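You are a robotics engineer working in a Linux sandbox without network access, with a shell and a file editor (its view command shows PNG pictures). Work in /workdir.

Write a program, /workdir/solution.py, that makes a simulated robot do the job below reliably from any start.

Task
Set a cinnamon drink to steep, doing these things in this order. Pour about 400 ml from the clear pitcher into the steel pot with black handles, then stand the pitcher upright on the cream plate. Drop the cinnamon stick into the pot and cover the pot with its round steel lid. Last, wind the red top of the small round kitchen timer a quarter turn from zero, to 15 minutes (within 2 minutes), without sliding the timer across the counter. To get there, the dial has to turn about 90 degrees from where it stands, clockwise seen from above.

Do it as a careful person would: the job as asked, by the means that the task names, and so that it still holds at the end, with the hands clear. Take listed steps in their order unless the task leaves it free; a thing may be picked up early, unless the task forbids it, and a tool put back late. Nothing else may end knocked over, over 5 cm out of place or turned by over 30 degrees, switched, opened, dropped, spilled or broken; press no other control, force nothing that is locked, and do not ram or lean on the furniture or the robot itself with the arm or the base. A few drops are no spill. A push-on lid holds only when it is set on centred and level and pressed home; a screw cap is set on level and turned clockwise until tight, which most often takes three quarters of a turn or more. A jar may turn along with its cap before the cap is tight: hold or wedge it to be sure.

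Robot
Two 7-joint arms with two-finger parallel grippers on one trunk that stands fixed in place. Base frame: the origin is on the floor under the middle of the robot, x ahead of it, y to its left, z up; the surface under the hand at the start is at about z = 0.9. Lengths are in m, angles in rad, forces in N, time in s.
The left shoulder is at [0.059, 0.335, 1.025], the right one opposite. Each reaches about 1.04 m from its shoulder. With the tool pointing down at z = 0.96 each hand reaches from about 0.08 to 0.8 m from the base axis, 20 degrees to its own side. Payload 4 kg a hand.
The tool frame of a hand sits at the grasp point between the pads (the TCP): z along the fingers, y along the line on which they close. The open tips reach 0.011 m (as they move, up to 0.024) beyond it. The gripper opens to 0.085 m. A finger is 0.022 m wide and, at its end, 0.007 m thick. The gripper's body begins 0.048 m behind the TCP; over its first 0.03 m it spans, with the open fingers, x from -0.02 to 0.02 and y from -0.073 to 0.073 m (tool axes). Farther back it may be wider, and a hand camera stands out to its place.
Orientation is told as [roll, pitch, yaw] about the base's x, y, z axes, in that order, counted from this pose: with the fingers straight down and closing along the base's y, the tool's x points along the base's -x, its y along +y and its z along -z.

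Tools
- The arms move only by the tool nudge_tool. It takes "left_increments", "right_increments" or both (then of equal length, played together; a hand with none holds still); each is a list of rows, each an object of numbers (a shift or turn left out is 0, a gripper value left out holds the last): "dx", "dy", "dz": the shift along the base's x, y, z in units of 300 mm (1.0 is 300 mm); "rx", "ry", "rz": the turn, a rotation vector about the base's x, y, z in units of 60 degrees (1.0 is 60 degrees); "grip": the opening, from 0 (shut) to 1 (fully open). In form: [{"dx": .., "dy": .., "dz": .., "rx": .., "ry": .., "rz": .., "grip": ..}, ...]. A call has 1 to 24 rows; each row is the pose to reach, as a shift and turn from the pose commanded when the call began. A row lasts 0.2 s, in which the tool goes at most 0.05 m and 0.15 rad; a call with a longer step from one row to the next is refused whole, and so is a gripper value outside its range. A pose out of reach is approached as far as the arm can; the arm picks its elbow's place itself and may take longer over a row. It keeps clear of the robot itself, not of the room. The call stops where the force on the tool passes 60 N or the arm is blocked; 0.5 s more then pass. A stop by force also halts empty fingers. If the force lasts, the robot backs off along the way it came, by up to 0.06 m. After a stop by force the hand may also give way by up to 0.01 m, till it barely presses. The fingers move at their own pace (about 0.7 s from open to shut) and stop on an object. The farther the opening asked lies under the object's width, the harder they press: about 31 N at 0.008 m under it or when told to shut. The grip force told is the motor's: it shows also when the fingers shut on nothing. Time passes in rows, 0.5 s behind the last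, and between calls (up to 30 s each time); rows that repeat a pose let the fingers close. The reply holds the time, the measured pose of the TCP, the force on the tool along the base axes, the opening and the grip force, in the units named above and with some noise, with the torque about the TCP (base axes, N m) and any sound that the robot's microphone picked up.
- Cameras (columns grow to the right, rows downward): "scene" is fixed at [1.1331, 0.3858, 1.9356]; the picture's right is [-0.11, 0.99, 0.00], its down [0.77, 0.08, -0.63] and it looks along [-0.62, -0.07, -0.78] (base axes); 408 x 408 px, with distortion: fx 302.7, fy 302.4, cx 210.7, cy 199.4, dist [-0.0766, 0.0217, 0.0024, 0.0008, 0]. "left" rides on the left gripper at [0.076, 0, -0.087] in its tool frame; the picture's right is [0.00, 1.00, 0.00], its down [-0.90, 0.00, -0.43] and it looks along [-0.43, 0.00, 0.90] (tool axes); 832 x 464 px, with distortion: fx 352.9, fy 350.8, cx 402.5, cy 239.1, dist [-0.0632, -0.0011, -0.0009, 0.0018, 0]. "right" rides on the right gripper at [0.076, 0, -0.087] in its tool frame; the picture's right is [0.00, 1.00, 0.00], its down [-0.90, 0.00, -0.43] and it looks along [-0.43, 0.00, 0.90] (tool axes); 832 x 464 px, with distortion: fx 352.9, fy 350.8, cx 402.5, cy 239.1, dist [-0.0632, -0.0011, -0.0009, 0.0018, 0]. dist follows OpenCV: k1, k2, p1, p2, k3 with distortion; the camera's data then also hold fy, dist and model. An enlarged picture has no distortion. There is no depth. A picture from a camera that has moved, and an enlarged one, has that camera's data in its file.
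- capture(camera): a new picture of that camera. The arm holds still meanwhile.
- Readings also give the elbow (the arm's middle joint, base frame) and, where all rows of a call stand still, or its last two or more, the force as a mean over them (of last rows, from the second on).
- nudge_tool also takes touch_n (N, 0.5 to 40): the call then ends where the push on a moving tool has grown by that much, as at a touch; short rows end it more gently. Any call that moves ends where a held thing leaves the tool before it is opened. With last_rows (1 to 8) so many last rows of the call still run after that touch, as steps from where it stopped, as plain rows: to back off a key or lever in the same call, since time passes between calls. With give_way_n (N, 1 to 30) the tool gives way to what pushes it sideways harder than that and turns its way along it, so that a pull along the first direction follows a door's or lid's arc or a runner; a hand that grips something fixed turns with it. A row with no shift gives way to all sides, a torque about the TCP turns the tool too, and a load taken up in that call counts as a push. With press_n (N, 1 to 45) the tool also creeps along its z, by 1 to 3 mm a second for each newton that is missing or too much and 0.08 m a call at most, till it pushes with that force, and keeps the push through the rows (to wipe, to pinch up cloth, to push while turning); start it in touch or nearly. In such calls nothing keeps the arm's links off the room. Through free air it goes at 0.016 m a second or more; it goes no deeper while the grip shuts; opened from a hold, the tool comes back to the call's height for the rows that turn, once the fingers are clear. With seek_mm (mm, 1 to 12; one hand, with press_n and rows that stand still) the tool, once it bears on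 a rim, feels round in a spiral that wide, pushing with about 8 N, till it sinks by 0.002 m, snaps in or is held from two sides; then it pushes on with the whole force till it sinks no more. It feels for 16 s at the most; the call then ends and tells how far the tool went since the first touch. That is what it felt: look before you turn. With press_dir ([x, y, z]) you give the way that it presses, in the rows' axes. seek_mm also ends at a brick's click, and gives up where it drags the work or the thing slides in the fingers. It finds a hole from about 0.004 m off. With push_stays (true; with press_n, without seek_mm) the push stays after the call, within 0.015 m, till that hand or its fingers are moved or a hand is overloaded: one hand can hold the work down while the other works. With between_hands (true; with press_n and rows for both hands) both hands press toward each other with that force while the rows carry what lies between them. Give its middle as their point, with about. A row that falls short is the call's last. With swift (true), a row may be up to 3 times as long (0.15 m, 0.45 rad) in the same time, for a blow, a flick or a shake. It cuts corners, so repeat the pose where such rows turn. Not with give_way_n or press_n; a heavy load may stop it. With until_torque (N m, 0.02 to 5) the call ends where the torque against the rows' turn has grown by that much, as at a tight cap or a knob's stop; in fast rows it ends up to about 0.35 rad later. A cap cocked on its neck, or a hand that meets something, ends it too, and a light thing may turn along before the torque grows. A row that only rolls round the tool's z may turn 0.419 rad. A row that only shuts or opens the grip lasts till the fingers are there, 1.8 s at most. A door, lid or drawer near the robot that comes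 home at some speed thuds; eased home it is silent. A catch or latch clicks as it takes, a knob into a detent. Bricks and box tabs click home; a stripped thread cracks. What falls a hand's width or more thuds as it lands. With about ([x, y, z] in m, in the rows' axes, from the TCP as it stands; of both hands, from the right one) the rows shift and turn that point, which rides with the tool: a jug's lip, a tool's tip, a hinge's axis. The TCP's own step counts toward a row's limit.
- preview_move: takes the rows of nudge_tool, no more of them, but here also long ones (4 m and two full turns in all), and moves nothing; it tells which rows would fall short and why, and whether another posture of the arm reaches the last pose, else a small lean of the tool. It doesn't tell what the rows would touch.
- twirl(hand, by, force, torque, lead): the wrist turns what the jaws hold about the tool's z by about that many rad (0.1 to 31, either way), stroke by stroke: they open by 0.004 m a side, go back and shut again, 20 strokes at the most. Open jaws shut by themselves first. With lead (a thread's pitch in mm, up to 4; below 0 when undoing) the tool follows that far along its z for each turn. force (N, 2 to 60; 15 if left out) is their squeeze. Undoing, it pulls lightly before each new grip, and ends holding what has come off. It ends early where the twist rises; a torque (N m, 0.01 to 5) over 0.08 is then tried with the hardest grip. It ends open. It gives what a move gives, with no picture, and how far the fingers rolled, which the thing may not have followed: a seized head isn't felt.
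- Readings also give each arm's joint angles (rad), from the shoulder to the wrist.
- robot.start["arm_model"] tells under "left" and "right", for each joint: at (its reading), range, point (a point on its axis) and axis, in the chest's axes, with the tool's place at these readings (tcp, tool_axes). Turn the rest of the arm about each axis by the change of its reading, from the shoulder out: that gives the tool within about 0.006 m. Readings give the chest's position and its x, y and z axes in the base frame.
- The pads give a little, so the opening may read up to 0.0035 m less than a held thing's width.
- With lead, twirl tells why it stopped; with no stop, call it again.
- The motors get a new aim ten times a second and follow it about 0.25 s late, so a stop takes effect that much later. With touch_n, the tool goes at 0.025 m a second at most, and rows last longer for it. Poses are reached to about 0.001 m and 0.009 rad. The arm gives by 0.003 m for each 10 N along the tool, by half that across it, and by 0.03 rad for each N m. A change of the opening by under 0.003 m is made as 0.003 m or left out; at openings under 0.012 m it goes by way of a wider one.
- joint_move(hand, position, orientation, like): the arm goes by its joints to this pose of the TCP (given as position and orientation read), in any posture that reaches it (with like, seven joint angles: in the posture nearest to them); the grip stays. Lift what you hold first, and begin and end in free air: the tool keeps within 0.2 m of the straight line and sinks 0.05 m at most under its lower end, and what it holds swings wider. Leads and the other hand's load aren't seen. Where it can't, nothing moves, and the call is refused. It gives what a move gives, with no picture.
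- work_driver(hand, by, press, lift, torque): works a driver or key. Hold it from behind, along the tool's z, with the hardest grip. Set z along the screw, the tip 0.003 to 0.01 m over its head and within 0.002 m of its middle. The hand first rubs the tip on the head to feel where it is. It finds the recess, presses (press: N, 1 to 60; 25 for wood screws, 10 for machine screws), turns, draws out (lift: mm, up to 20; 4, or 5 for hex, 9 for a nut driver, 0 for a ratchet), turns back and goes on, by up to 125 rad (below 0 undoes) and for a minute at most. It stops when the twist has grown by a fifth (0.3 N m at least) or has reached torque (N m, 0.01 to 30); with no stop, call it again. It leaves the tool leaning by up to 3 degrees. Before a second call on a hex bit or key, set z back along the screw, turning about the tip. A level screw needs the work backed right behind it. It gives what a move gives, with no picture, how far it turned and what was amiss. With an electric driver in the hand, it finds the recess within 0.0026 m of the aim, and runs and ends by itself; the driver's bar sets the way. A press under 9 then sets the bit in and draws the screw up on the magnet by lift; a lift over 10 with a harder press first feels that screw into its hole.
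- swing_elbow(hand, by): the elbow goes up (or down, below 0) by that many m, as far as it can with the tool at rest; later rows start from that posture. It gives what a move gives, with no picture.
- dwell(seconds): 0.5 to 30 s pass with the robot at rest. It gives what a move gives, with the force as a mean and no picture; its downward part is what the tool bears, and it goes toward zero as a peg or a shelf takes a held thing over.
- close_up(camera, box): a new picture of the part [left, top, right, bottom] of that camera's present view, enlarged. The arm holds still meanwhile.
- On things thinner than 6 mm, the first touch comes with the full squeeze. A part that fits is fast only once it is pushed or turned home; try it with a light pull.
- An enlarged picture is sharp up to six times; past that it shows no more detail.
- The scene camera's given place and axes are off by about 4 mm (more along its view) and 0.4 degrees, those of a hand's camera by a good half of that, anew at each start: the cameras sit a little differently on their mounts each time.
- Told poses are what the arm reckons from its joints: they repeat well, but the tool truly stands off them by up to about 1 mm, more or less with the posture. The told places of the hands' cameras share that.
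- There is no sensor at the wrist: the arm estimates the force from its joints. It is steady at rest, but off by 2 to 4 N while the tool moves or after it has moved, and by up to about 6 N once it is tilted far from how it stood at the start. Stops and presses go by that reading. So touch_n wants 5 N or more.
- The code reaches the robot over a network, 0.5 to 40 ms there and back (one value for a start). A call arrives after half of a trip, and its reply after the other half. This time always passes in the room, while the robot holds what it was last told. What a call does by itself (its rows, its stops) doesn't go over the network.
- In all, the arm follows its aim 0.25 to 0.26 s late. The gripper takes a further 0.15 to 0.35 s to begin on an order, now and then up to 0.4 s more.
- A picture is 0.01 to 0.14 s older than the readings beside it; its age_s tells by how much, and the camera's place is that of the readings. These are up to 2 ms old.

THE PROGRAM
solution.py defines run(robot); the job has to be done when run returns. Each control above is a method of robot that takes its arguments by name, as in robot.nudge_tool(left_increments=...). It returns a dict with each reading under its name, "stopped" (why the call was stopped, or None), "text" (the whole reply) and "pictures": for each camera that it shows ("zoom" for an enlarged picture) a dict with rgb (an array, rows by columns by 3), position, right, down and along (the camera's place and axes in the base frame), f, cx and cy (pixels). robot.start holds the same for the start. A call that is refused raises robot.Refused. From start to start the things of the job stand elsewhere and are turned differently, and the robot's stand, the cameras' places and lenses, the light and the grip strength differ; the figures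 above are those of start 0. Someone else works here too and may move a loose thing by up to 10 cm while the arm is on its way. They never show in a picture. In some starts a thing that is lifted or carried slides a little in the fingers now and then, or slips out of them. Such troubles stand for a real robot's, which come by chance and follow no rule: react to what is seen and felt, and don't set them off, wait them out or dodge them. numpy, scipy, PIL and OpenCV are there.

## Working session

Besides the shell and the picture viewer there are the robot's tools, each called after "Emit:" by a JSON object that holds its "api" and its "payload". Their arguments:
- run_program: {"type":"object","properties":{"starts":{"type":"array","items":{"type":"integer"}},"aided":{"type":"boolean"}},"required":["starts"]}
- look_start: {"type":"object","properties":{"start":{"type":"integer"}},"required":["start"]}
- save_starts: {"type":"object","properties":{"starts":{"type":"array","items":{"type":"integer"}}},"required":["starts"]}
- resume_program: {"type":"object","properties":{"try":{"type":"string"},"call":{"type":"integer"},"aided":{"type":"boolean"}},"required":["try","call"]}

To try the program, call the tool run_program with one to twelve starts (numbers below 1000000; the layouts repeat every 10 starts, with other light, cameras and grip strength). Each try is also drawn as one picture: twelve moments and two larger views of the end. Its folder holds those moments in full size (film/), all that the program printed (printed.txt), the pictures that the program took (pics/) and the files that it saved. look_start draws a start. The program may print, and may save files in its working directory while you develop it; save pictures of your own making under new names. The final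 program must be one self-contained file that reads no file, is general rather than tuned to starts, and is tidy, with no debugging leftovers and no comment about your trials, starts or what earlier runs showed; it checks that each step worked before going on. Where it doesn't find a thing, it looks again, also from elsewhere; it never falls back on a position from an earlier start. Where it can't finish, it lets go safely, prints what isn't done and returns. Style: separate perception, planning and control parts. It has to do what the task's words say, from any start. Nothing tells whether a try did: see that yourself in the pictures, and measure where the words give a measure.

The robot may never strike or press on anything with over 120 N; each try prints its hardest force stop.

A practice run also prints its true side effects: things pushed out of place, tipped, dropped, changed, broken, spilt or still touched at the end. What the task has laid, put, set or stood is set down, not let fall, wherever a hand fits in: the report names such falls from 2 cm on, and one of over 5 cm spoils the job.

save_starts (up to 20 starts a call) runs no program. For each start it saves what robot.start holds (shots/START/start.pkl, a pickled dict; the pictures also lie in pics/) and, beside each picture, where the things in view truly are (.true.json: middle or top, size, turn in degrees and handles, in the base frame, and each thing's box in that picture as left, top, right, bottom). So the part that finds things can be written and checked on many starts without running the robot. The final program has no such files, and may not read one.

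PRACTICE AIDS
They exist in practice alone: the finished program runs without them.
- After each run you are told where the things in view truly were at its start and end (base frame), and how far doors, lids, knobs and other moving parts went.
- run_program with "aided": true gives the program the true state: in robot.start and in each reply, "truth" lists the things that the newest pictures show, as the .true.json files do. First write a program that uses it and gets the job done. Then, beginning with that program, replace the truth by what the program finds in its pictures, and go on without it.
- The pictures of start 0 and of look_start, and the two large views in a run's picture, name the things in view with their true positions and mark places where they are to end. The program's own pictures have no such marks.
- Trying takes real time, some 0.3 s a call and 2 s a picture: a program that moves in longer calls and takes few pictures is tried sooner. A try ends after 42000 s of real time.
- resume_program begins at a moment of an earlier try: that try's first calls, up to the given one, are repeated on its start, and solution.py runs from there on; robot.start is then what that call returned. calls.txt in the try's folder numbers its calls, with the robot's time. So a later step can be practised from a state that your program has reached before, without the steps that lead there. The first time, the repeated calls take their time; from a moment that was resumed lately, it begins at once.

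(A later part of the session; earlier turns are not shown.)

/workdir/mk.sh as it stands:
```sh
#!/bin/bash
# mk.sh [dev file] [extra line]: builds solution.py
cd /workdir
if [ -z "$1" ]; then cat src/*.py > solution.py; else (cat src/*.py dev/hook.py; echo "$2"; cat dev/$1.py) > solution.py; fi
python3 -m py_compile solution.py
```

Emit:
{"api": "run_program", "payload": {"starts": [118,128,138,148,158], "aided": true}}

```text
start 118: the program ran to its end; ended at 148 s after 103 calls; force stops 0; side effects: pitcher is still touched; picture: runs/039_start118/film.png
truly, at the start (base frame, m): plastic pitcher middle [0.319, 0.21, 1.0], turned -81.0 degrees; steel pot middle [0.601, 0.777, 0.954], turned 139.0 degrees; plastic plate middle [0.538, 0.271, 0.909], turned -179.0 degrees; cinnamon stick middle [0.566, 0.053, 0.905], turned -128.0 degrees; steel pot lid middle [0.548, -0.245, 0.919], turned 15.0 degrees; dial middle [0.361, -0.206, 0.948], turned to 0.0 degrees (shut 0.0, open 355.0); kitchen timer middle [0.361, -0.206, 0.917], turned 170.0 degrees
truly, at the end (base frame, m): plastic pitcher middle [0.552, 0.281, 1.034], turned -129.0 degrees; steel pot middle [0.601, 0.777, 0.954], turned 139.0 degrees; plastic plate middle [0.538, 0.271, 0.909], turned -179.0 degrees; cinnamon stick middle [0.566, 0.053, 0.905], turned -128.0 degrees; steel pot lid middle [0.548, -0.245, 0.919], turned 15.0 degrees; dial middle [0.361, -0.206, 0.948], turned to 0.0 degrees (shut 0.0, open 355.0); kitchen timer middle [0.361, -0.206, 0.917], turned 170.0 degrees; pitcher lid middle [0.788, 0.38, 0.912], turned -90.0 degrees
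truly, parts that move: dial turns from 0 (shut) to 355 (open) degrees: 0 at the start, 0 to 0 on the way, 0 at the end

start 128: the program ran to its end; ended at 147 s after 103 calls; force stops 0; side effects: pitcher is still touched; picture: runs/039_start128/film.png
truly, at the start (base frame, m): plastic pitcher middle [0.319, 0.21, 1.0], turned -81.0 degrees; steel pot middle [0.601, 0.777, 0.954], turned 139.0 degrees; plastic plate middle [0.538, 0.271, 0.909], turned -179.0 degrees; cinnamon stick middle [0.566, 0.053, 0.905], turned -128.0 degrees; steel pot lid middle [0.548, -0.245, 0.919], turned 15.0 degrees; dial middle [0.361, -0.206, 0.948], turned to 0.0 degrees (shut 0.0, open 355.0); kitchen timer middle [0.361, -0.206, 0.917], turned 170.0 degrees
truly, at the end (base frame, m): plastic pitcher middle [0.551, 0.281, 1.034], turned -131.0 degrees; steel pot middle [0.601, 0.777, 0.954], turned 139.0 degrees; plastic plate middle [0.538, 0.271, 0.909], turned -179.0 degrees; cinnamon stick middle [0.566, 0.053, 0.905], turned -128.0 degrees; steel pot lid middle [0.548, -0.245, 0.919], turned 15.0 degrees; dial middle [0.361, -0.206, 0.948], turned to 0.0 degrees (shut 0.0, open 355.0); kitchen timer middle [0.361, -0.206, 0.917], turned 170.0 degrees; pitcher lid middle [0.788, 0.38, 0.912], turned -90.0 degrees
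truly, parts that move: dial turns from 0 (shut) to 355 (open) degrees: 0 at the start, 0 to 0 on the way, 0 at the end

start 138: the program ran to its end; ended at 155 s after 104 calls; force stops 0; side effects: pitcher is still touched; picture: runs/039_start138/film.png
truly, at the start (base frame, m): plastic pitcher middle [0.319, 0.21, 1.0], turned -81.0 degrees; steel pot middle [0.601, 0.777, 0.954], turned 139.0 degrees; plastic plate middle [0.538, 0.271, 0.909], turned -179.0 degrees; cinnamon stick middle [0.566, 0.053, 0.905], turned -128.0 degrees; steel pot lid middle [0.548, -0.245, 0.919], turned 15.0 degrees; dial middle [0.361, -0.206, 0.948], turned to 0.0 degrees (shut 0.0, open 355.0); kitchen timer middle [0.361, -0.206, 0.917], turned 170.0 degrees
truly, at the end (base frame, m): plastic pitcher middle [0.524, 0.264, 1.033], turned 8.0 degrees; steel pot middle [0.601, 0.777, 0.954], turned 139.0 degrees; plastic plate middle [0.538, 0.271, 0.909], turned -179.0 degrees; cinnamon stick middle [0.566, 0.053, 0.905], turned -128.0 degrees; steel pot lid middle [0.548, -0.245, 0.919], turned 15.0 degrees; dial middle [0.361, -0.206, 0.948], turned to 0.0 degrees (shut 0.0, open 355.0); kitchen timer middle [0.361, -0.206, 0.917], turned 170.0 degrees; pitcher lid middle [0.788, 0.38, 0.912], turned -90.0 degrees
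truly, parts that move: dial turns from 0 (shut) to 355 (open) degrees: 0 at the start, 0 to 0 on the way, 0 at the end

start 148: the program ran to its end; ended at 124 s after 78 calls; force stops 0; side effects: pitcher is still touched; picture: runs/039_start148/film.png
truly, at the start (base frame, m): plastic pitcher middle [0.319, 0.211, 1.0], turned -81.0 degrees; steel pot middle [0.601, 0.777, 0.954], turned 139.0 degrees; plastic plate middle [0.538, 0.271, 0.909], turned -179.0 degrees; cinnamon stick middle [0.566, 0.053, 0.905], turned -128.0 degrees; steel pot lid middle [0.548, -0.245, 0.919], turned 15.0 degrees; dial middle [0.361, -0.206, 0.948], turned to 0.0 degrees (shut 0.0, open 355.0); kitchen timer middle [0.361, -0.206, 0.917], turned 170.0 degrees
truly, at the end (base frame, m): plastic pitcher middle [0.552, 0.281, 1.03], turned -132.0 degrees; steel pot middle [0.601, 0.777, 0.954], turned 139.0 degrees; plastic plate middle [0.538, 0.271, 0.909], turned -179.0 degrees; cinnamon stick middle [0.566, 0.053, 0.905], turned -128.0 degrees; steel pot lid middle [0.548, -0.245, 0.919], turned 15.0 degrees; dial middle [0.361, -0.206, 0.948], turned to 0.0 degrees (shut 0.0, open 355.0); kitchen timer middle [0.361, -0.206, 0.917], turned 170.0 degrees; pitcher lid middle [0.788, 0.38, 0.912], turned -90.0 degrees
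truly, parts that move: dial turns from 0 (shut) to 355 (open) degrees: 0 at the start, 0 to 0 on the way, 0 at the end

start 158: the program ran to its end; ended at 125 s after 77 calls; force stops 0; side effects: pitcher is still touched; picture: runs/039_start158/film.png
truly, at the start (base frame, m): plastic pitcher middle [0.319, 0.211, 1.0], turned -81.0 degrees; steel pot middle [0.601, 0.777, 0.954], turned 139.0 degrees; plastic plate middle [0.538, 0.271, 0.909], turned -179.0 degrees; cinnamon stick middle [0.566, 0.053, 0.905], turned -128.0 degrees; steel pot lid middle [0.548, -0.245, 0.919], turned 15.0 degrees; dial middle [0.361, -0.206, 0.948], turned to 0.0 degrees (shut 0.0, open 355.0); kitchen timer middle [0.361, -0.206, 0.917], turned 170.0 degrees
truly, at the end (base frame, m): plastic pitcher middle [0.523, 0.265, 1.034], turned 6.0 degrees; steel pot middle [0.601, 0.777, 0.954], turned 139.0 degrees; plastic plate middle [0.538, 0.271, 0.909], turned -179.0 degrees; cinnamon stick middle [0.566, 0.053, 0.905], turned -128.0 degrees; steel pot lid middle [0.548, -0.245, 0.919], turned 15.0 degrees; dial middle [0.361, -0.206, 0.948], turned to 0.0 degrees (shut 0.0, open 355.0); kitchen timer middle [0.361, -0.206, 0.917], turned 170.0 degrees; pitcher lid middle [0.788, 0.38, 0.912], turned -90.0 degrees
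truly, parts that move: dial turns from 0 (shut) to 355 (open) degrees: 0 at the start, 0 to 0 on the way, 0 at the end
```

```bash
cd /workdir; for d in runs/039*; do echo == $d; grep -hE "variant|come_to|close_on|pour tilts|gauge|Trouble|!!|survey" $d/log.txt | cut -c1-170; done; cat dev/drops.py
```

```text
== runs/039_start118
variant 2
   0.0-  78.7 survey  level 0.1186 wall 0.909 spots 266 pot(0.6003 0.7791 0.900 y141) plate(0.5394 0.2717 0.900 y-0) lid(0.5496 -0.2454 0.900 y-0) disc(0.7897 0.3810 0.90
  83.5-  88.3 come_to left pitcher True lean 0 ar -110 side 1 cost 5.04
  88.3-  93.4 close_on left pitcher op 0.0059 gf 35.6 F [-1.9  0.7  0.2]
pour tilts 72.04525019480458 way 149.99999999999997 aside 0.056 grip [-0.0182 -0.0499  0.173 ]
 119.9- 119.9 gauge left level 0.0773 poured 325 foot [0.5407 0.2714 0.9357] up [-0.0044  0.0005  1.    ] true ([0.552, 0.281, 1.034], -129.0, 2, [0.93, 1.137])
pour tilts 71.37700870621369 way 149.99999999999997 aside 0.048 grip [-0.0182 -0.0499  0.173 ]
 146.5- 146.5 gauge left level 0.0679 poured 397 foot [0.5399 0.2712 0.9363] up [-0.0026  0.0012  1.    ] true ([0.552, 0.281, 1.034], -129.0, 2, [0.931, 1.138])
 147.9- 147.9 gauge left level 0.0688 poured 390 foot [0.5399 0.2714 0.9367] up [-0.0026  0.0012  1.    ] true ([0.552, 0.281, 1.034], -129.0, 2, [0.931, 1.138])
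== runs/039_start128
variant 4
   0.0-  77.0 survey  level 0.1197 wall 0.905 spots 261 pot(0.5999 0.7757 0.900 y141) plate(0.5376 0.2709 0.900 y0) lid(0.5475 -0.2452 0.900 y-0) disc(0.7867 0.3794 0.900
  81.9-  86.4 come_to left pitcher True lean 0 ar -110 side 1 cost 4.82
  86.4-  91.4 close_on left pitcher op 0.0061 gf 40.6 F [-2.5  0.6  1.8]
pour tilts 70.33306001199503 way 149.99999999999997 aside 0.056 grip [-0.0182 -0.0499  0.173 ]
 119.5- 119.5 gauge left level 0.0840 poured 283 foot [0.5379 0.269  0.9365] up [-0.0003  0.0095  1.    ] true ([0.551, 0.281, 1.035], -131.0, 2, [0.932, 1.138])
pour tilts 71.62977608261737 way 152.5 aside 0.048 grip [-0.0182 -0.0499  0.173 ]
 145.0- 145.0 gauge left level 0.0707 poured 385 foot [0.5373 0.2713 0.9361] up [-0.0019 -0.0007  1.    ] true ([0.551, 0.281, 1.034], -131.0, 2, [0.931, 1.137])
 146.4- 146.4 gauge left level 0.0708 poured 384 foot [0.537  0.2711 0.9361] up [ 0. -0.  1.] true ([0.551, 0.281, 1.034], -131.0, 2, [0.93, 1.137])
== runs/039_start138
variant 3
   0.0-  78.1 survey  level 0.1188 wall 0.905 spots 267 pot(0.6012 0.7771 0.900 y141) plate(0.5392 0.2706 0.900 y-0) lid(0.5487 -0.2462 0.900 y-0) disc(0.7889 0.3797 0.90
  82.9-  90.6 come_to left pitcher True lean 12 ar 110 side 1 cost 3.65
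  90.6-  95.5 close_on left pitcher op 0.0048 gf 28.2 F [2.  1.3 0.4]
pour tilts 72.00180449795218 way 140.0 aside 0.03 grip [-0.0182  0.0499  0.173 ]
 125.9- 125.9 gauge left level 0.0834 poured 279 foot [0.5396 0.2689 0.9362] up [-0.0045  0.0077  1.    ] true ([0.522, 0.264, 1.034], 8.0, 2, [0.931, 1.136])
pour tilts 71.89105804317015 way 140.0 aside 0.03 grip [-0.0182  0.0499  0.173 ]
 153.3- 153.3 gauge left level 0.0735 poured 356 foot [0.5389 0.2697 0.936 ] up [0.0003 0.0033 1.    ] true ([0.523, 0.264, 1.033], 8.0, 2, [0.93, 1.136])
 154.6- 154.6 gauge left level 0.0726 poured 362 foot [0.5396 0.27   0.936 ] up [-0.0012  0.0016  1.    ] true ([0.524, 0.264, 1.033], 8.0, 2, [0.93, 1.136])
== runs/039_start148
variant 0
   0.0-  78.6 survey  level 0.1198 wall 0.905 spots 253 pot(0.5995 0.7785 0.900 y141) plate(0.5380 0.2718 0.900 y0) lid(0.5482 -0.2441 0.900 y-0) disc(0.7872 0.3814 0.900
  83.4-  88.1 come_to left pitcher True lean 0 ar -110 side 1 cost 5.42
  88.1-  93.2 close_on left pitcher op 0.006 gf 19.7 F [-3.1  0.9  2.7]
pour tilts 73.87535231942593 way 152.5 aside 0.056 grip [-0.0182 -0.0499  0.173 ]
 121.6- 121.6 gauge left level 0.0676 poured 409 foot [0.5389 0.272  0.9365] up [-0.0033  0.0031  1.    ] true ([0.552, 0.281, 1.03], -132.0, 3, [0.926, 1.134])
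 123.1- 123.1 gauge left level 0.0701 poured 390 foot [0.539  0.2719 0.9364] up [-0.0033  0.0031  1.    ] true ([0.552, 0.281, 1.03], -132.0, 3, [0.926, 1.134])
== runs/039_start158
variant 1
   0.0-  77.5 survey  level 0.1196 wall 0.901 spots 264 pot(0.6010 0.7755 0.900 y138) plate(0.5380 0.2697 0.900 y-0) lid(0.5478 -0.2454 0.900 y-0) disc(0.7875 0.3787 0.90
  82.2-  88.3 come_to left pitcher True lean 0 ar 110 side 1 cost 5.22
  88.3-  93.1 close_on left pitcher op 0.0036 gf 33.1 F [3.9 3.  1.9]
pour tilts 73.91813452714337 way 152.5 aside 0.056 grip [-0.0182  0.0499  0.173 ]
 123.0- 123.0 gauge left level 0.0697 poured 392 foot [0.5382 0.2692 0.9358] up [0.0021 0.0061 1.    ] true ([0.523, 0.265, 1.034], 6.0, 2, [0.931, 1.137])
 124.3- 124.3 gauge left level 0.0697 poured 392 foot [0.5382 0.269  0.936 ] up [0.0021 0.0061 1.    ] true ([0.523, 0.265, 1.034], 6.0, 2, [0.931, 1.137])
import cv2,glob,json,numpy as np,sys
POT={0:(.565,.729),1:(.34,.665),2:(.469,.651),4:(.546,.831),5:(.606,.673),6:(.547,.451),7:(.371,.681),8:(.601,.777),9:(.525,.843)}
ims=[]
for d in sorted(sum([glob.glob(f'/workdir/runs/{a}') for a in sys.argv[1:]],[])):
    s=int(d.split('start')[1]); pot=np.array([*POT[s%10],.96]); best=None
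    for f in sorted(glob.glob(d+'/pics/*_zoom.json')):
        j=json.load(open(f)); p=np.array(j['position'])
        v=pot-p; v/=np.linalg.norm(v)
        x=np.array([v@j['right'],v@j['down']])/(v@j['along'])*j['f']+[j['cx'],j['cy']]
        m=cv2.imread(f.replace('.json','.png'))
        if p[2]<1.4 and np.abs(x/m.shape[1::-1]-.5).max()<.3 and v@j['along']>0: best=m
    m=cv2.resize(best,(499,278)); cv2.putText(m,str(s),(5,25),0,.8,(0,255,0),2); ims.append(m)
while len(ims)%3: ims.append(ims[0]*0)
cv2.imwrite('/tmp/o.png',np.vstack([np.hstack(ims[i:i+3]) for i in range(0,len(ims),3)]))
```

```bash
cd /workdir && python3 - <<'E'
import cv2,glob,numpy as np
ims=[]
for d in sorted(glob.glob('runs/039*')):
    for f in sorted(glob.glob(d+'/pics/*_zoom.png'))[-2:]:
        m=cv2.imread(f); m=cv2.resize(m,None,fx=400/m.shape[0],fy=400/m.shape[0]); cv2.putText(m,d[-3:],(5,25),0,.8,(0,255,0),2); ims.append(m)
rows=[np.hstack(ims[i:i+2]) for i in range(0,10,2)]; w=max(r.shape[1] for r in rows)
cv2.imwrite('/tmp/o.png',np.vstack([np.pad(r,((0,0),(0,w-r.shape[1]),(0,0))) for r in rows]))
E
./mk.sh && cp solution.py dev/final_v3.py && awk 'length>120' solution.py; diff dev/final_v2.py dev/final_v3.py
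```

```text
1263c1263
<     search.branch(way=all_round(72), aside=(-0.05, -0.03, 0.0, 0.03, 0.05))
---
>     search.branch(way=all_round(144), aside=(-0.056, -0.048, -0.03, 0.0, 0.03, 0.048, 0.056))
1269c1269
<     search.in_batches(legs, 100)
---
>     search.in_batches(legs, 200)
1525c1525
< AMOUNT, LEAST_AMOUNT = 400, 355
---
> AMOUNT, TOP_UP_AMOUNT, LEAST_AMOUNT = 400, 375, 355
1755a1756,1757
>         """The first pour is to give it all. A lighter pitcher hangs back less in the fingers, so
>         a top-up aims low, and only one that falls short makes the next tilt farther."""
1758c1760,1761
<             if self.full_volume - volume > LEAST_AMOUNT:
---
>             given = self.full_volume - volume
>             if given > LEAST_AMOUNT:
1760c1763
<             self.pour_down_to(volume, max(self.full_volume - AMOUNT, 0))
---
>             self.pour_down_to(volume, max(self.full_volume - (TOP_UP_AMOUNT if given else AMOUNT), 0))
1784c1787,1788
<             self.lag += tilt_that_keeps(rest) - tilt_that_keeps(volume_under(self.level))
---
>             if volume < self.full_volume:
>                 self.lag += tilt_that_keeps(rest) - tilt_that_keeps(volume_under(self.level))
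```

View /tmp/o.png

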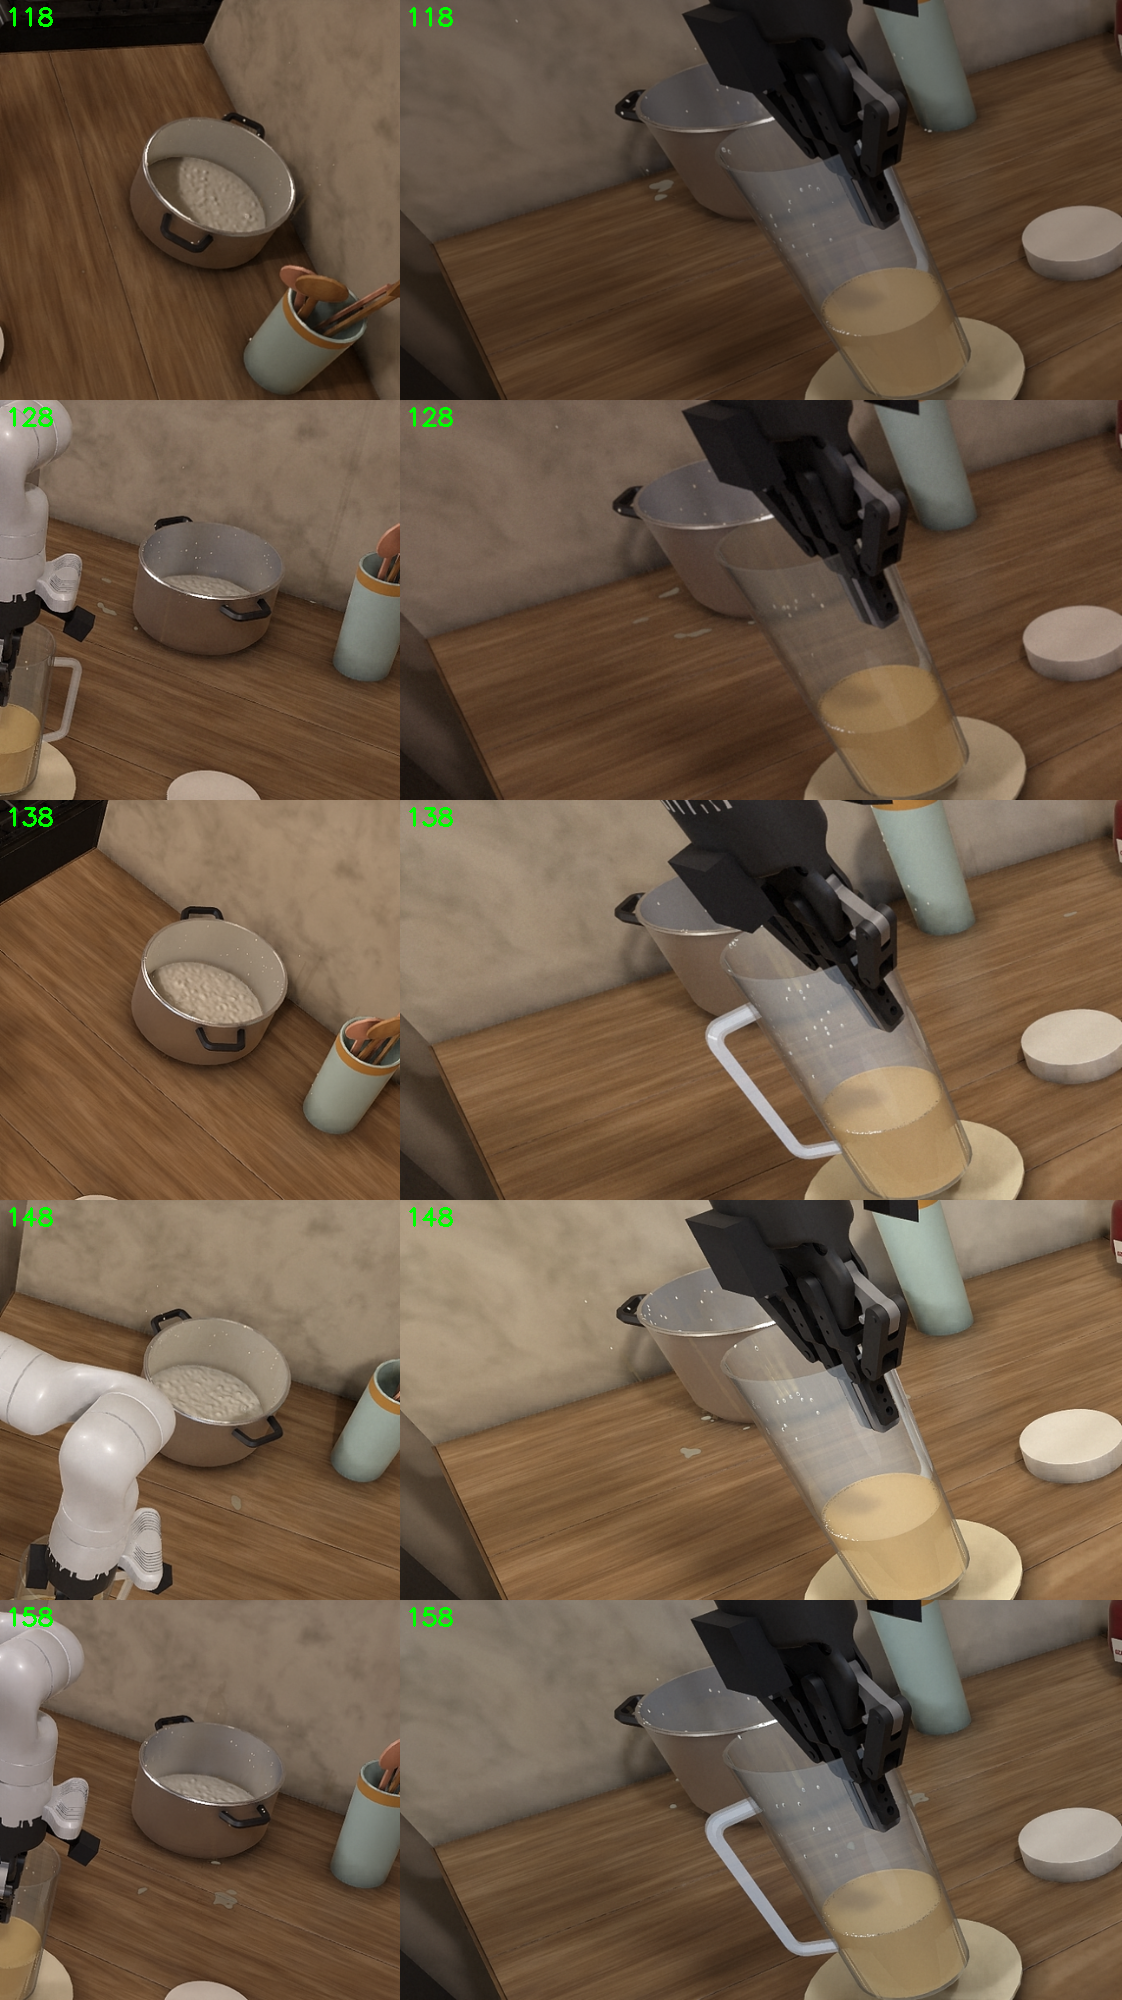

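```bash
cd /workdir && python3 - <<'E'
p='src/50_job.py'; s=open(p).read()
s=s.replace('''"""The first pour is to give it all. A lighter pitcher hangs back less in the fingers, so
        a top-up aims low, and only one that falls short makes the next tilt farther."""''','''"""The first pour is to give it all. Too much can't be taken back, so a top-up aims low,
        and only a top-up that falls short makes the next one tilt farther."""''')
open(p,'w').write(s)
E
./mk.sh && cp solution.py dev/final_v3.py && md5sum solution.py
```

```text
82ea671a4761f9d9c753ed5de728d531  solution.py
```

Emit:
{"api": "run_program", "payload": {"starts": [238,221,224,227,229]}}

```text
start 238: the program ran to its end; ended at 236 s after 136 calls; force stops 0; side effects: none; picture: runs/040_start238/film.png
truly, at the start (base frame, m): plastic pitcher middle [0.319, 0.21, 1.0], turned -81.0 degrees; steel pot middle [0.601, 0.777, 0.954], turned 139.0 degrees; plastic plate middle [0.538, 0.271, 0.909], turned -179.0 degrees; cinnamon stick middle [0.566, 0.053, 0.905], turned -128.0 degrees; steel pot lid middle [0.548, -0.245, 0.919], turned 15.0 degrees; dial middle [0.361, -0.206, 0.948], turned to 0.0 degrees (shut 0.0, open 355.0); kitchen timer middle [0.361, -0.206, 0.917], turned 170.0 degrees
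truly, at the end (base frame, m): plastic pitcher middle [0.519, 0.278, 1.005], turned -33.0 degrees; steel pot middle [0.603, 0.774, 0.954], turned 143.0 degrees; plastic plate middle [0.538, 0.271, 0.909], turned -179.0 degrees; steel pot lid middle [0.604, 0.776, 1.023], turned 116.0 degrees; dial middle [0.361, -0.206, 0.948], turned to 90.3 degrees (shut 0.0, open 355.0); kitchen timer middle [0.361, -0.206, 0.917], turned 170.0 degrees
truly, parts that move: dial turns from 0 (shut) to 355 (open) degrees: 0 at the start, 0 to 91.8 on the way, 90.3 at the end
Done: find the things
The pitcher has given about 411 ml
Done: pour the drink
Done: stand the pitcher on the plate
Done: drop the stick in
Done: cover the pot
Done: wind the timer

start 221: the program ran to its end; ended at 256 s after 147 calls; force stops 0; side effects: none; picture: runs/040_start221/film.png
truly, at the start (base frame, m): plastic pitcher middle [0.252, 0.313, 1.0], turned 75.0 degrees; steel pot middle [0.34, 0.665, 0.954], turned -117.0 degrees; plastic plate middle [0.588, 0.112, 0.909], turned -161.0 degrees; cinnamon stick middle [0.279, 0.061, 0.905], turned 119.0 degrees; steel pot lid middle [0.49, -0.209, 0.919], turned 163.0 degrees; dial middle [0.4, -0.011, 0.948], turned to 0.0 degrees (shut 0.0, open 355.0); kitchen timer middle [0.4, -0.011, 0.917], turned -137.0 degrees
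truly, at the end (base frame, m): plastic pitcher middle [0.563, 0.112, 1.005], turned -11.0 degrees; steel pot middle [0.341, 0.66, 0.954], turned -112.0 degrees; plastic plate middle [0.588, 0.112, 0.909], turned -162.0 degrees; steel pot lid middle [0.34, 0.661, 1.023], turned -97.0 degrees; dial middle [0.4, -0.011, 0.948], turned to 90.4 degrees (shut 0.0, open 355.0); kitchen timer middle [0.4, -0.011, 0.917], turned -138.0 degrees
truly, parts that move: dial turns from 0 (shut) to 355 (open) degrees: 0 at the start, 0 to 92.2 on the way, 90.4 at the end; front right burner knob turns from 0 (shut) to 160 (open) degrees: -0 at the start, -0 to -0 on the way, -0 at the end
Done: find the things
The pitcher has given about 414 ml
Done: pour the drink
Done: stand the pitcher on the plate
Done: drop the stick in
Done: cover the pot
Done: wind the timer

start 224: the program ran to its end; ended at 272 s after 172 calls; force stops 0; side effects: none; picture: runs/040_start224/film.png
truly, at the start (base frame, m): plastic pitcher middle [0.419, 0.339, 1.0], turned -137.0 degrees; steel pot middle [0.546, 0.831, 0.954], turned 90.0 degrees; plastic plate middle [0.653, 0.399, 0.909], turned 5.0 degrees; cinnamon stick middle [0.603, 0.231, 0.905], turned -163.0 degrees; steel pot lid middle [0.52, -0.05, 0.919], turned 107.0 degrees; dial middle [0.368, 0.162, 0.948], turned to 0.0 degrees (shut 0.0, open 355.0); kitchen timer middle [0.368, 0.162, 0.917], turned -83.0 degrees
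truly, at the end (base frame, m): plastic pitcher middle [0.667, 0.39, 1.005], turned 166.0 degrees; steel pot middle [0.546, 0.831, 0.954], turned 90.0 degrees; plastic plate middle [0.653, 0.399, 0.909], turned 5.0 degrees; steel pot lid middle [0.548, 0.83, 1.023], turned -171.0 degrees; dial middle [0.368, 0.162, 0.948], turned to 89.5 degrees (shut 0.0, open 355.0); kitchen timer middle [0.368, 0.162, 0.917], turned -83.0 degrees
truly, parts that move: dial turns from 0 (shut) to 355 (open) degrees: 0 at the start, 0 to 92 on the way, 89.5 at the end; front right burner knob turns from 0 (shut) to 160 (open) degrees: -0 at the start, -0 to -0 on the way, -0 at the end
Done: find the things
Trouble: the left arm stopped: stopped in row 6 (left hand): the held thing left the tool; the commanded pose is now the measured one
The pitcher has given about 391 ml
Done: pour the drink
Done: stand the pitcher on the plate
Done: drop the stick in
Done: cover the pot
Done: wind the timer

start 227: the program ran to its end; ended at 221 s after 131 calls; force stops 0; side effects: none; picture: runs/040_start227/film.png
truly, at the start (base frame, m): plastic pitcher middle [0.33, 0.31, 1.0], turned -162.0 degrees; steel pot middle [0.371, 0.681, 0.954], turned -126.0 degrees; plastic plate middle [0.62, 0.334, 0.909], turned 70.0 degrees; cinnamon stick middle [0.439, 0.178, 0.905], turned 116.0 degrees; steel pot lid middle [0.437, -0.16, 0.919], turned -15.0 degrees; dial middle [0.296, 0.05, 0.948], turned to 0.0 degrees (shut 0.0, open 355.0); kitchen timer middle [0.296, 0.05, 0.917], turned 111.0 degrees
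truly, at the end (base frame, m): plastic pitcher middle [0.633, 0.326, 1.005], turned 169.0 degrees; steel pot middle [0.371, 0.681, 0.954], turned -126.0 degrees; plastic plate middle [0.62, 0.334, 0.909], turned 70.0 degrees; steel pot lid middle [0.371, 0.682, 1.023], turned 85.0 degrees; dial middle [0.296, 0.048, 0.948], turned to 89.7 degrees (shut 0.0, open 355.0); kitchen timer middle [0.296, 0.048, 0.917], turned 110.0 degrees
truly, parts that move: dial turns from 0 (shut) to 355 (open) degrees: 0 at the start, 0 to 91.5 on the way, 89.7 at the end; front right burner knob turns from 0 (shut) to 160 (open) degrees: -0 at the start, -0 to -0 on the way, -0 at the end; back right burner knob turns from 0 (shut) to 160 (open) degrees: 0 at the start, 0 to 0 on the way, 0 at the end
Done: find the things
The pitcher has given about 420 ml
Done: pour the drink
Done: stand the pitcher on the plate
Done: drop the stick in
Done: cover the pot
Done: wind the timer

start 229: the program ran to its end; ended at 236 s after 138 calls; force stops 0; side effects: none; picture: runs/040_start229/film.png
truly, at the start (base frame, m): plastic pitcher middle [0.413, 0.39, 1.0], turned -86.0 degrees; steel pot middle [0.525, 0.843, 0.954], turned 11.0 degrees; plastic plate middle [0.607, 0.311, 0.909], turned 94.0 degrees; cinnamon stick middle [0.395, 0.155, 0.905], turned 97.0 degrees; steel pot lid middle [0.672, 0.05, 0.919], turned 65.0 degrees; dial middle [0.35, 0.016, 0.948], turned to 0.0 degrees (shut 0.0, open 355.0); kitchen timer middle [0.35, 0.016, 0.917], turned 27.0 degrees
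truly, at the end (base frame, m): plastic pitcher middle [0.615, 0.294, 1.005], turned 134.0 degrees; steel pot middle [0.524, 0.838, 0.954], turned 15.0 degrees; plastic plate middle [0.607, 0.311, 0.909], turned 94.0 degrees; steel pot lid middle [0.525, 0.84, 1.023], turned 144.0 degrees; dial middle [0.351, 0.016, 0.948], turned to 90.0 degrees (shut 0.0, open 355.0); kitchen timer middle [0.351, 0.016, 0.917], turned 27.0 degrees
truly, parts that move: dial turns from 0 (shut) to 355 (open) degrees: 0 at the start, 0 to 91.8 on the way, 90 at the end; front right burner knob turns from 0 (shut) to 160 (open) degrees: -0 at the start, -0 to -0 on the way, -0 at the end
Done: find the things
The pitcher has given about 383 ml
Done: pour the drink
Done: stand the pitcher on the plate
Done: drop the stick in
Done: cover the pot
Done: wind the timer
```

```bash
cd /workdir; python3 dev/sticks.py 040; cp /tmp/o.png /tmp/o1.png; ls runs/040_start224/pics | tr '\n' ' ' | sed 's/[0-9a-z_]*\.json //g'; sed -n 30,70p runs/040_start224/calls.txt | tr '\n' ';'
```

```text
221 ['131_left.json', '132_left.json']
224 ['155_left.json', '156_left.json']
227 ['116_left.json', '117_left.json']
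229 ['118_left.json', '119_left.json']
238 ['120_left.json', '121_left.json']
000_left.png 000_right.png 000_scene.png 010_right.png 012_right.png 015_right.png 020_right.png 022_left.png 025_left.png 027_left.png 030_left.png 032_left.png 033_scene.png 036_right.png 037_right.png 038_zoom.png 040_right.png 041_right.png 042_zoom.png 046_right.png 047_right.png 048_zoom.png 054_left.png 055_right.png 056_zoom.png 057_scene.png 058_zoom.png 064_right.png 065_zoom.png 066_scene.png 067_zoom.png 074_left.png 075_right.png 076_zoom.png 077_scene.png 078_zoom.png 080_left.png 081_right.png 082_zoom.png 083_scene.png 084_zoom.png 090_right.png 091_zoom.png 092_scene.png 093_zoom.png 096_left.png 097_right.png 098_zoom.png 099_scene.png 100_zoom.png 102_left.png 103_right.png 104_zoom.png 105_scene.png 106_zoom.png 114_right.png 115_zoom.png 116_scene.png 117_zoom.png 119_right.png 120_zoom.png 121_scene.png 122_zoom.png 124_left.png 125_right.png 126_zoom.png 127_scene.png 128_zoom.png 132_left.png 133_right.png 134_zoom.png 135_scene.png 136_zoom.png 139_left.png 147_left.png 148_right.png 149_zoom.png 150_scene.png 151_zoom.png 155_left.png 156_left.png 161_left.png 169_left.png 170_right.png 171_zoom.png 172_scene.png 173_zoom.png 177_left.png 180_right.png 188_right.png 189_right.png 190_zoom.png 30 76.8 s close_up;31 80.1 s nudge_tool;32 80.2 s capture;33 80.2 s capture;34 80.3 s close_up;35 84.9 s nudge_tool;36 89.4 s nudge_tool;37 89.4 s capture;38 89.5 s capture;39 89.6 s close_up;40 95.3 s nudge_tool;41 96.6 s nudge_tool;42 102.0 s nudge_tool;43 102.1 s capture;44 102.1 s capture;45 102.2 s close_up;46 102.2 s capture;47 102.3 s close_up;48 105.7 s nudge_tool;49 107.0 s nudge_tool;50 108.8 s nudge_tool;51 111.0 s nudge_tool;52 111.0 s capture;53 111.0 s close_up;54 111.1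 s capture;55 111.1 s close_up;56 113.0 s nudge_tool;57 114.1 s dwell;58 115.1 s dwell;59 116.4 s nudge_tool;60 118.6 s nudge_tool;61 118.7 s capture;62 118.7 s capture;63 118.8 s close_up;64 118.8 s capture;65 118.8 s close_up;66 123.7 s nudge_tool;67 123.7 s capture;68 123.7 s capture;69 123.8 s close_up;70 123.8 s capture;
```

View /tmp/o1.png

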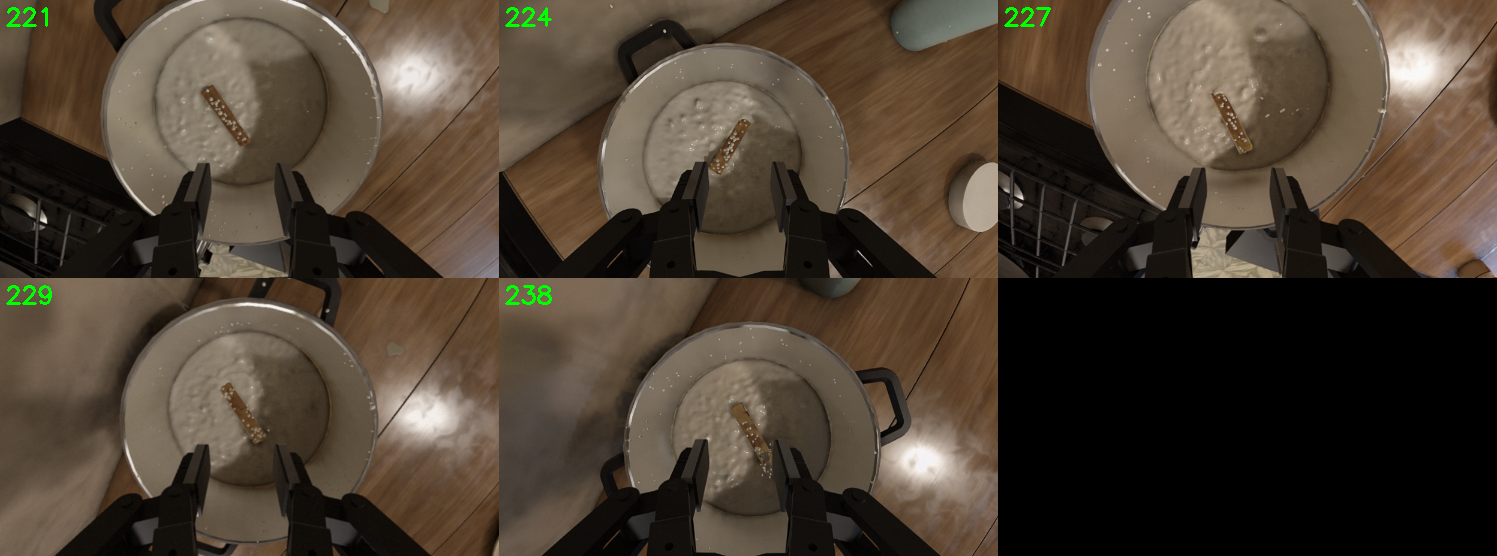

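View /workdir/runs/040_start224/film.png

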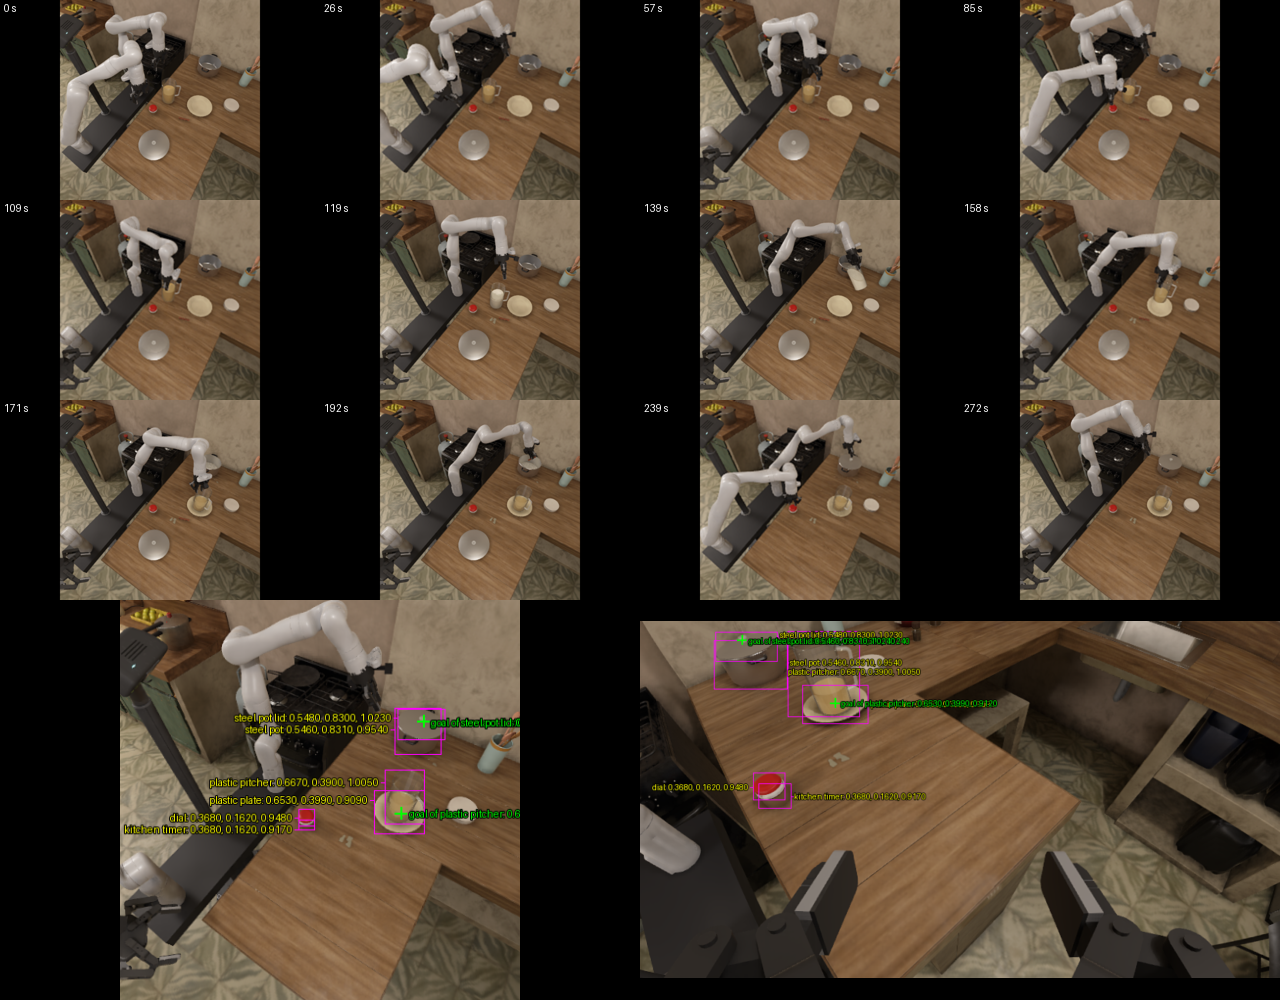

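Emit:
{"api": "run_program", "payload": {"starts": [230,232,235,226,248]}}

```text
start 230: the program ran to its end; ended at 275 s after 161 calls; force stops 0; side effects: none; picture: runs/041_start230/film.png
truly, at the start (base frame, m): plastic pitcher middle [0.318, 0.234, 1.0], turned 180.0 degrees; steel pot middle [0.565, 0.729, 0.954], turned 164.0 degrees; plastic plate middle [0.603, 0.283, 0.909], turned -4.0 degrees; cinnamon stick middle [0.541, 0.087, 0.905], turned -7.0 degrees; steel pot lid middle [0.551, -0.123, 0.919], turned -175.0 degrees; dial middle [0.28, -0.058, 0.948], turned to 0.0 degrees (shut 0.0, open 355.0); kitchen timer middle [0.28, -0.058, 0.917], turned 164.0 degrees
truly, at the end (base frame, m): plastic pitcher middle [0.614, 0.271, 1.005], turned 152.0 degrees; steel pot middle [0.57, 0.725, 0.954], turned 168.0 degrees; plastic plate middle [0.603, 0.283, 0.909], turned -4.0 degrees; steel pot lid middle [0.569, 0.727, 1.023], turned -95.0 degrees; dial middle [0.281, -0.058, 0.948], turned to 86.0 degrees (shut 0.0, open 355.0); kitchen timer middle [0.281, -0.058, 0.917], turned 163.0 degrees
truly, parts that move: dial turns from 0 (shut) to 355 (open) degrees: 0 at the start, 0 to 87.5 on the way, 86 at the end; front right burner knob turns from 0 (shut) to 160 (open) degrees: -0 at the start, -0 to -0 on the way, -0 at the end
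Done: find the things
The pitcher has given about 409 ml
Done: pour the drink
Done: stand the pitcher on the plate
Done: drop the stick in
Done: cover the pot
Done: wind the timer

start 232: the program ran to its end; ended at 246 s after 150 calls; force stops 0; side effects: none; picture: runs/041_start232/film.png
truly, at the start (base frame, m): plastic pitcher middle [0.403, 0.119, 1.0], turned -119.0 degrees; steel pot middle [0.469, 0.651, 0.954], turned -82.0 degrees; plastic plate middle [0.67, 0.09, 0.909], turned 88.0 degrees; cinnamon stick middle [0.221, 0.221, 0.905], turned 23.0 degrees; steel pot lid middle [0.635, -0.263, 0.919], turned 118.0 degrees; dial middle [0.302, -0.327, 0.948], turned to 0.0 degrees (shut 0.0, open 355.0); kitchen timer middle [0.302, -0.327, 0.917], turned 85.0 degrees
truly, at the end (base frame, m): plastic pitcher middle [0.677, 0.075, 1.005], turned 123.0 degrees; steel pot middle [0.472, 0.646, 0.954], turned -79.0 degrees; plastic plate middle [0.67, 0.09, 0.909], turned 88.0 degrees; steel pot lid middle [0.471, 0.648, 1.023], turned -163.0 degrees; dial middle [0.301, -0.326, 0.948], turned to 87.8 degrees (shut 0.0, open 355.0); kitchen timer middle [0.301, -0.326, 0.917], turned 85.0 degrees
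truly, parts that move: dial turns from 0 (shut) to 355 (open) degrees: 0 at the start, 0 to 89.8 on the way, 87.8 at the end; front right burner knob turns from 0 (shut) to 160 (open) degrees: -0 at the start, -0 to -0 on the way, -0 at the end
Done: find the things
Trouble: the left arm stopped: stopped in row 5 (left hand): the held thing left the tool; the commanded pose is now the measured one
The pitcher has given about 401 ml
Done: pour the drink
Done: stand the pitcher on the plate
Done: drop the stick in
Done: cover the pot
Done: wind the timer

start 235: the program ran to its end; ended at 274 s after 169 calls; force stops 0; side effects: none; picture: runs/041_start235/film.png
truly, at the start (base frame, m): plastic pitcher middle [0.485, 0.336, 1.0], turned -91.0 degrees; steel pot middle [0.606, 0.673, 0.954], turned -115.0 degrees; plastic plate middle [0.746, 0.26, 0.909], turned 0.0 degrees; cinnamon stick middle [0.321, 0.125, 0.905], turned -64.0 degrees; steel pot lid middle [0.654, -0.199, 0.919], turned -167.0 degrees; dial middle [0.421, -0.109, 0.948], turned to 0.0 degrees (shut 0.0, open 355.0); kitchen timer middle [0.421, -0.109, 0.917], turned -99.0 degrees
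truly, at the end (base frame, m): plastic pitcher middle [0.756, 0.287, 1.005], turned -125.0 degrees; steel pot middle [0.606, 0.67, 0.954], turned -114.0 degrees; plastic plate middle [0.746, 0.26, 0.909], turned 0.0 degrees; steel pot lid middle [0.606, 0.671, 1.023], turned -89.0 degrees; dial middle [0.421, -0.109, 0.948], turned to 85.0 degrees (shut 0.0, open 355.0); kitchen timer middle [0.421, -0.109, 0.917], turned -100.0 degrees
truly, parts that move: dial turns from 0 (shut) to 355 (open) degrees: 0 at the start, 0 to 87.5 on the way, 85 at the end
Done: find the things
The pitcher has given about 396 ml
Done: pour the drink
Done: stand the pitcher on the plate
Done: drop the stick in
Done: cover the pot
Done: wind the timer

start 226: the program ran to its end; ended at 304 s after 196 calls; force stops 0; side effects: none; picture: runs/041_start226/film.png
truly, at the start (base frame, m): plastic pitcher middle [0.349, 0.115, 1.0], turned -2.0 degrees; steel pot middle [0.547, 0.451, 0.954], turned 98.0 degrees; plastic plate middle [0.58, 0.152, 0.909], turned 100.0 degrees; cinnamon stick middle [0.29, -0.01, 0.905], turned 157.0 degrees; steel pot lid middle [0.666, -0.17, 0.919], turned 2.0 degrees; dial middle [0.323, -0.162, 0.948], turned to 0.0 degrees (shut 0.0, open 355.0); kitchen timer middle [0.323, -0.162, 0.917], turned -52.0 degrees
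truly, at the end (base frame, m): plastic pitcher middle [0.555, 0.159, 1.005], turned -25.0 degrees; steel pot middle [0.549, 0.445, 0.954], turned 102.0 degrees; plastic plate middle [0.58, 0.152, 0.909], turned 100.0 degrees; steel pot lid middle [0.549, 0.447, 1.023], turned 63.0 degrees; dial middle [0.321, -0.163, 0.948], turned to 85.4 degrees (shut 0.0, open 355.0); kitchen timer middle [0.321, -0.163, 0.917], turned -55.0 degrees
truly, parts that move: dial turns from 0 (shut) to 355 (open) degrees: 0 at the start, 0 to 87.4 on the way, 85.4 at the end
Done: find the things
The pitcher has given about 113 ml
Trouble: the pitcher has slid in the hand
The pitcher has given about 382 ml
Done: pour the drink
Done: stand the pitcher on the plate
Done: drop the stick in
Done: cover the pot
Done: wind the timer

start 248: the program ran to its end; ended at 226 s after 136 calls; force stops 0; side effects: none; picture: runs/041_start248/film.png
truly, at the start (base frame, m): plastic pitcher middle [0.319, 0.21, 1.0], turned -81.0 degrees; steel pot middle [0.601, 0.777, 0.954], turned 139.0 degrees; plastic plate middle [0.538, 0.271, 0.909], turned -179.0 degrees; cinnamon stick middle [0.566, 0.053, 0.905], turned -128.0 degrees; steel pot lid middle [0.548, -0.245, 0.919], turned 15.0 degrees; dial middle [0.361, -0.206, 0.948], turned to 0.0 degrees (shut 0.0, open 355.0); kitchen timer middle [0.361, -0.206, 0.917], turned 170.0 degrees
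truly, at the end (base frame, m): plastic pitcher middle [0.554, 0.269, 1.005], turned -168.0 degrees; steel pot middle [0.601, 0.777, 0.954], turned 139.0 degrees; plastic plate middle [0.538, 0.271, 0.909], turned -179.0 degrees; steel pot lid middle [0.601, 0.778, 1.023], turned 95.0 degrees; dial middle [0.361, -0.206, 0.948], turned to 89.2 degrees (shut 0.0, open 355.0); kitchen timer middle [0.361, -0.206, 0.917], turned 170.0 degrees
truly, parts that move: dial turns from 0 (shut) to 355 (open) degrees: 0 at the start, 0 to 91 on the way, 89.2 at the end
Done: find the things
The pitcher has given about 395 ml
Done: pour the drink
Done: stand the pitcher on the plate
Done: drop the stick in
Done: cover the pot
Done: wind the timer
```

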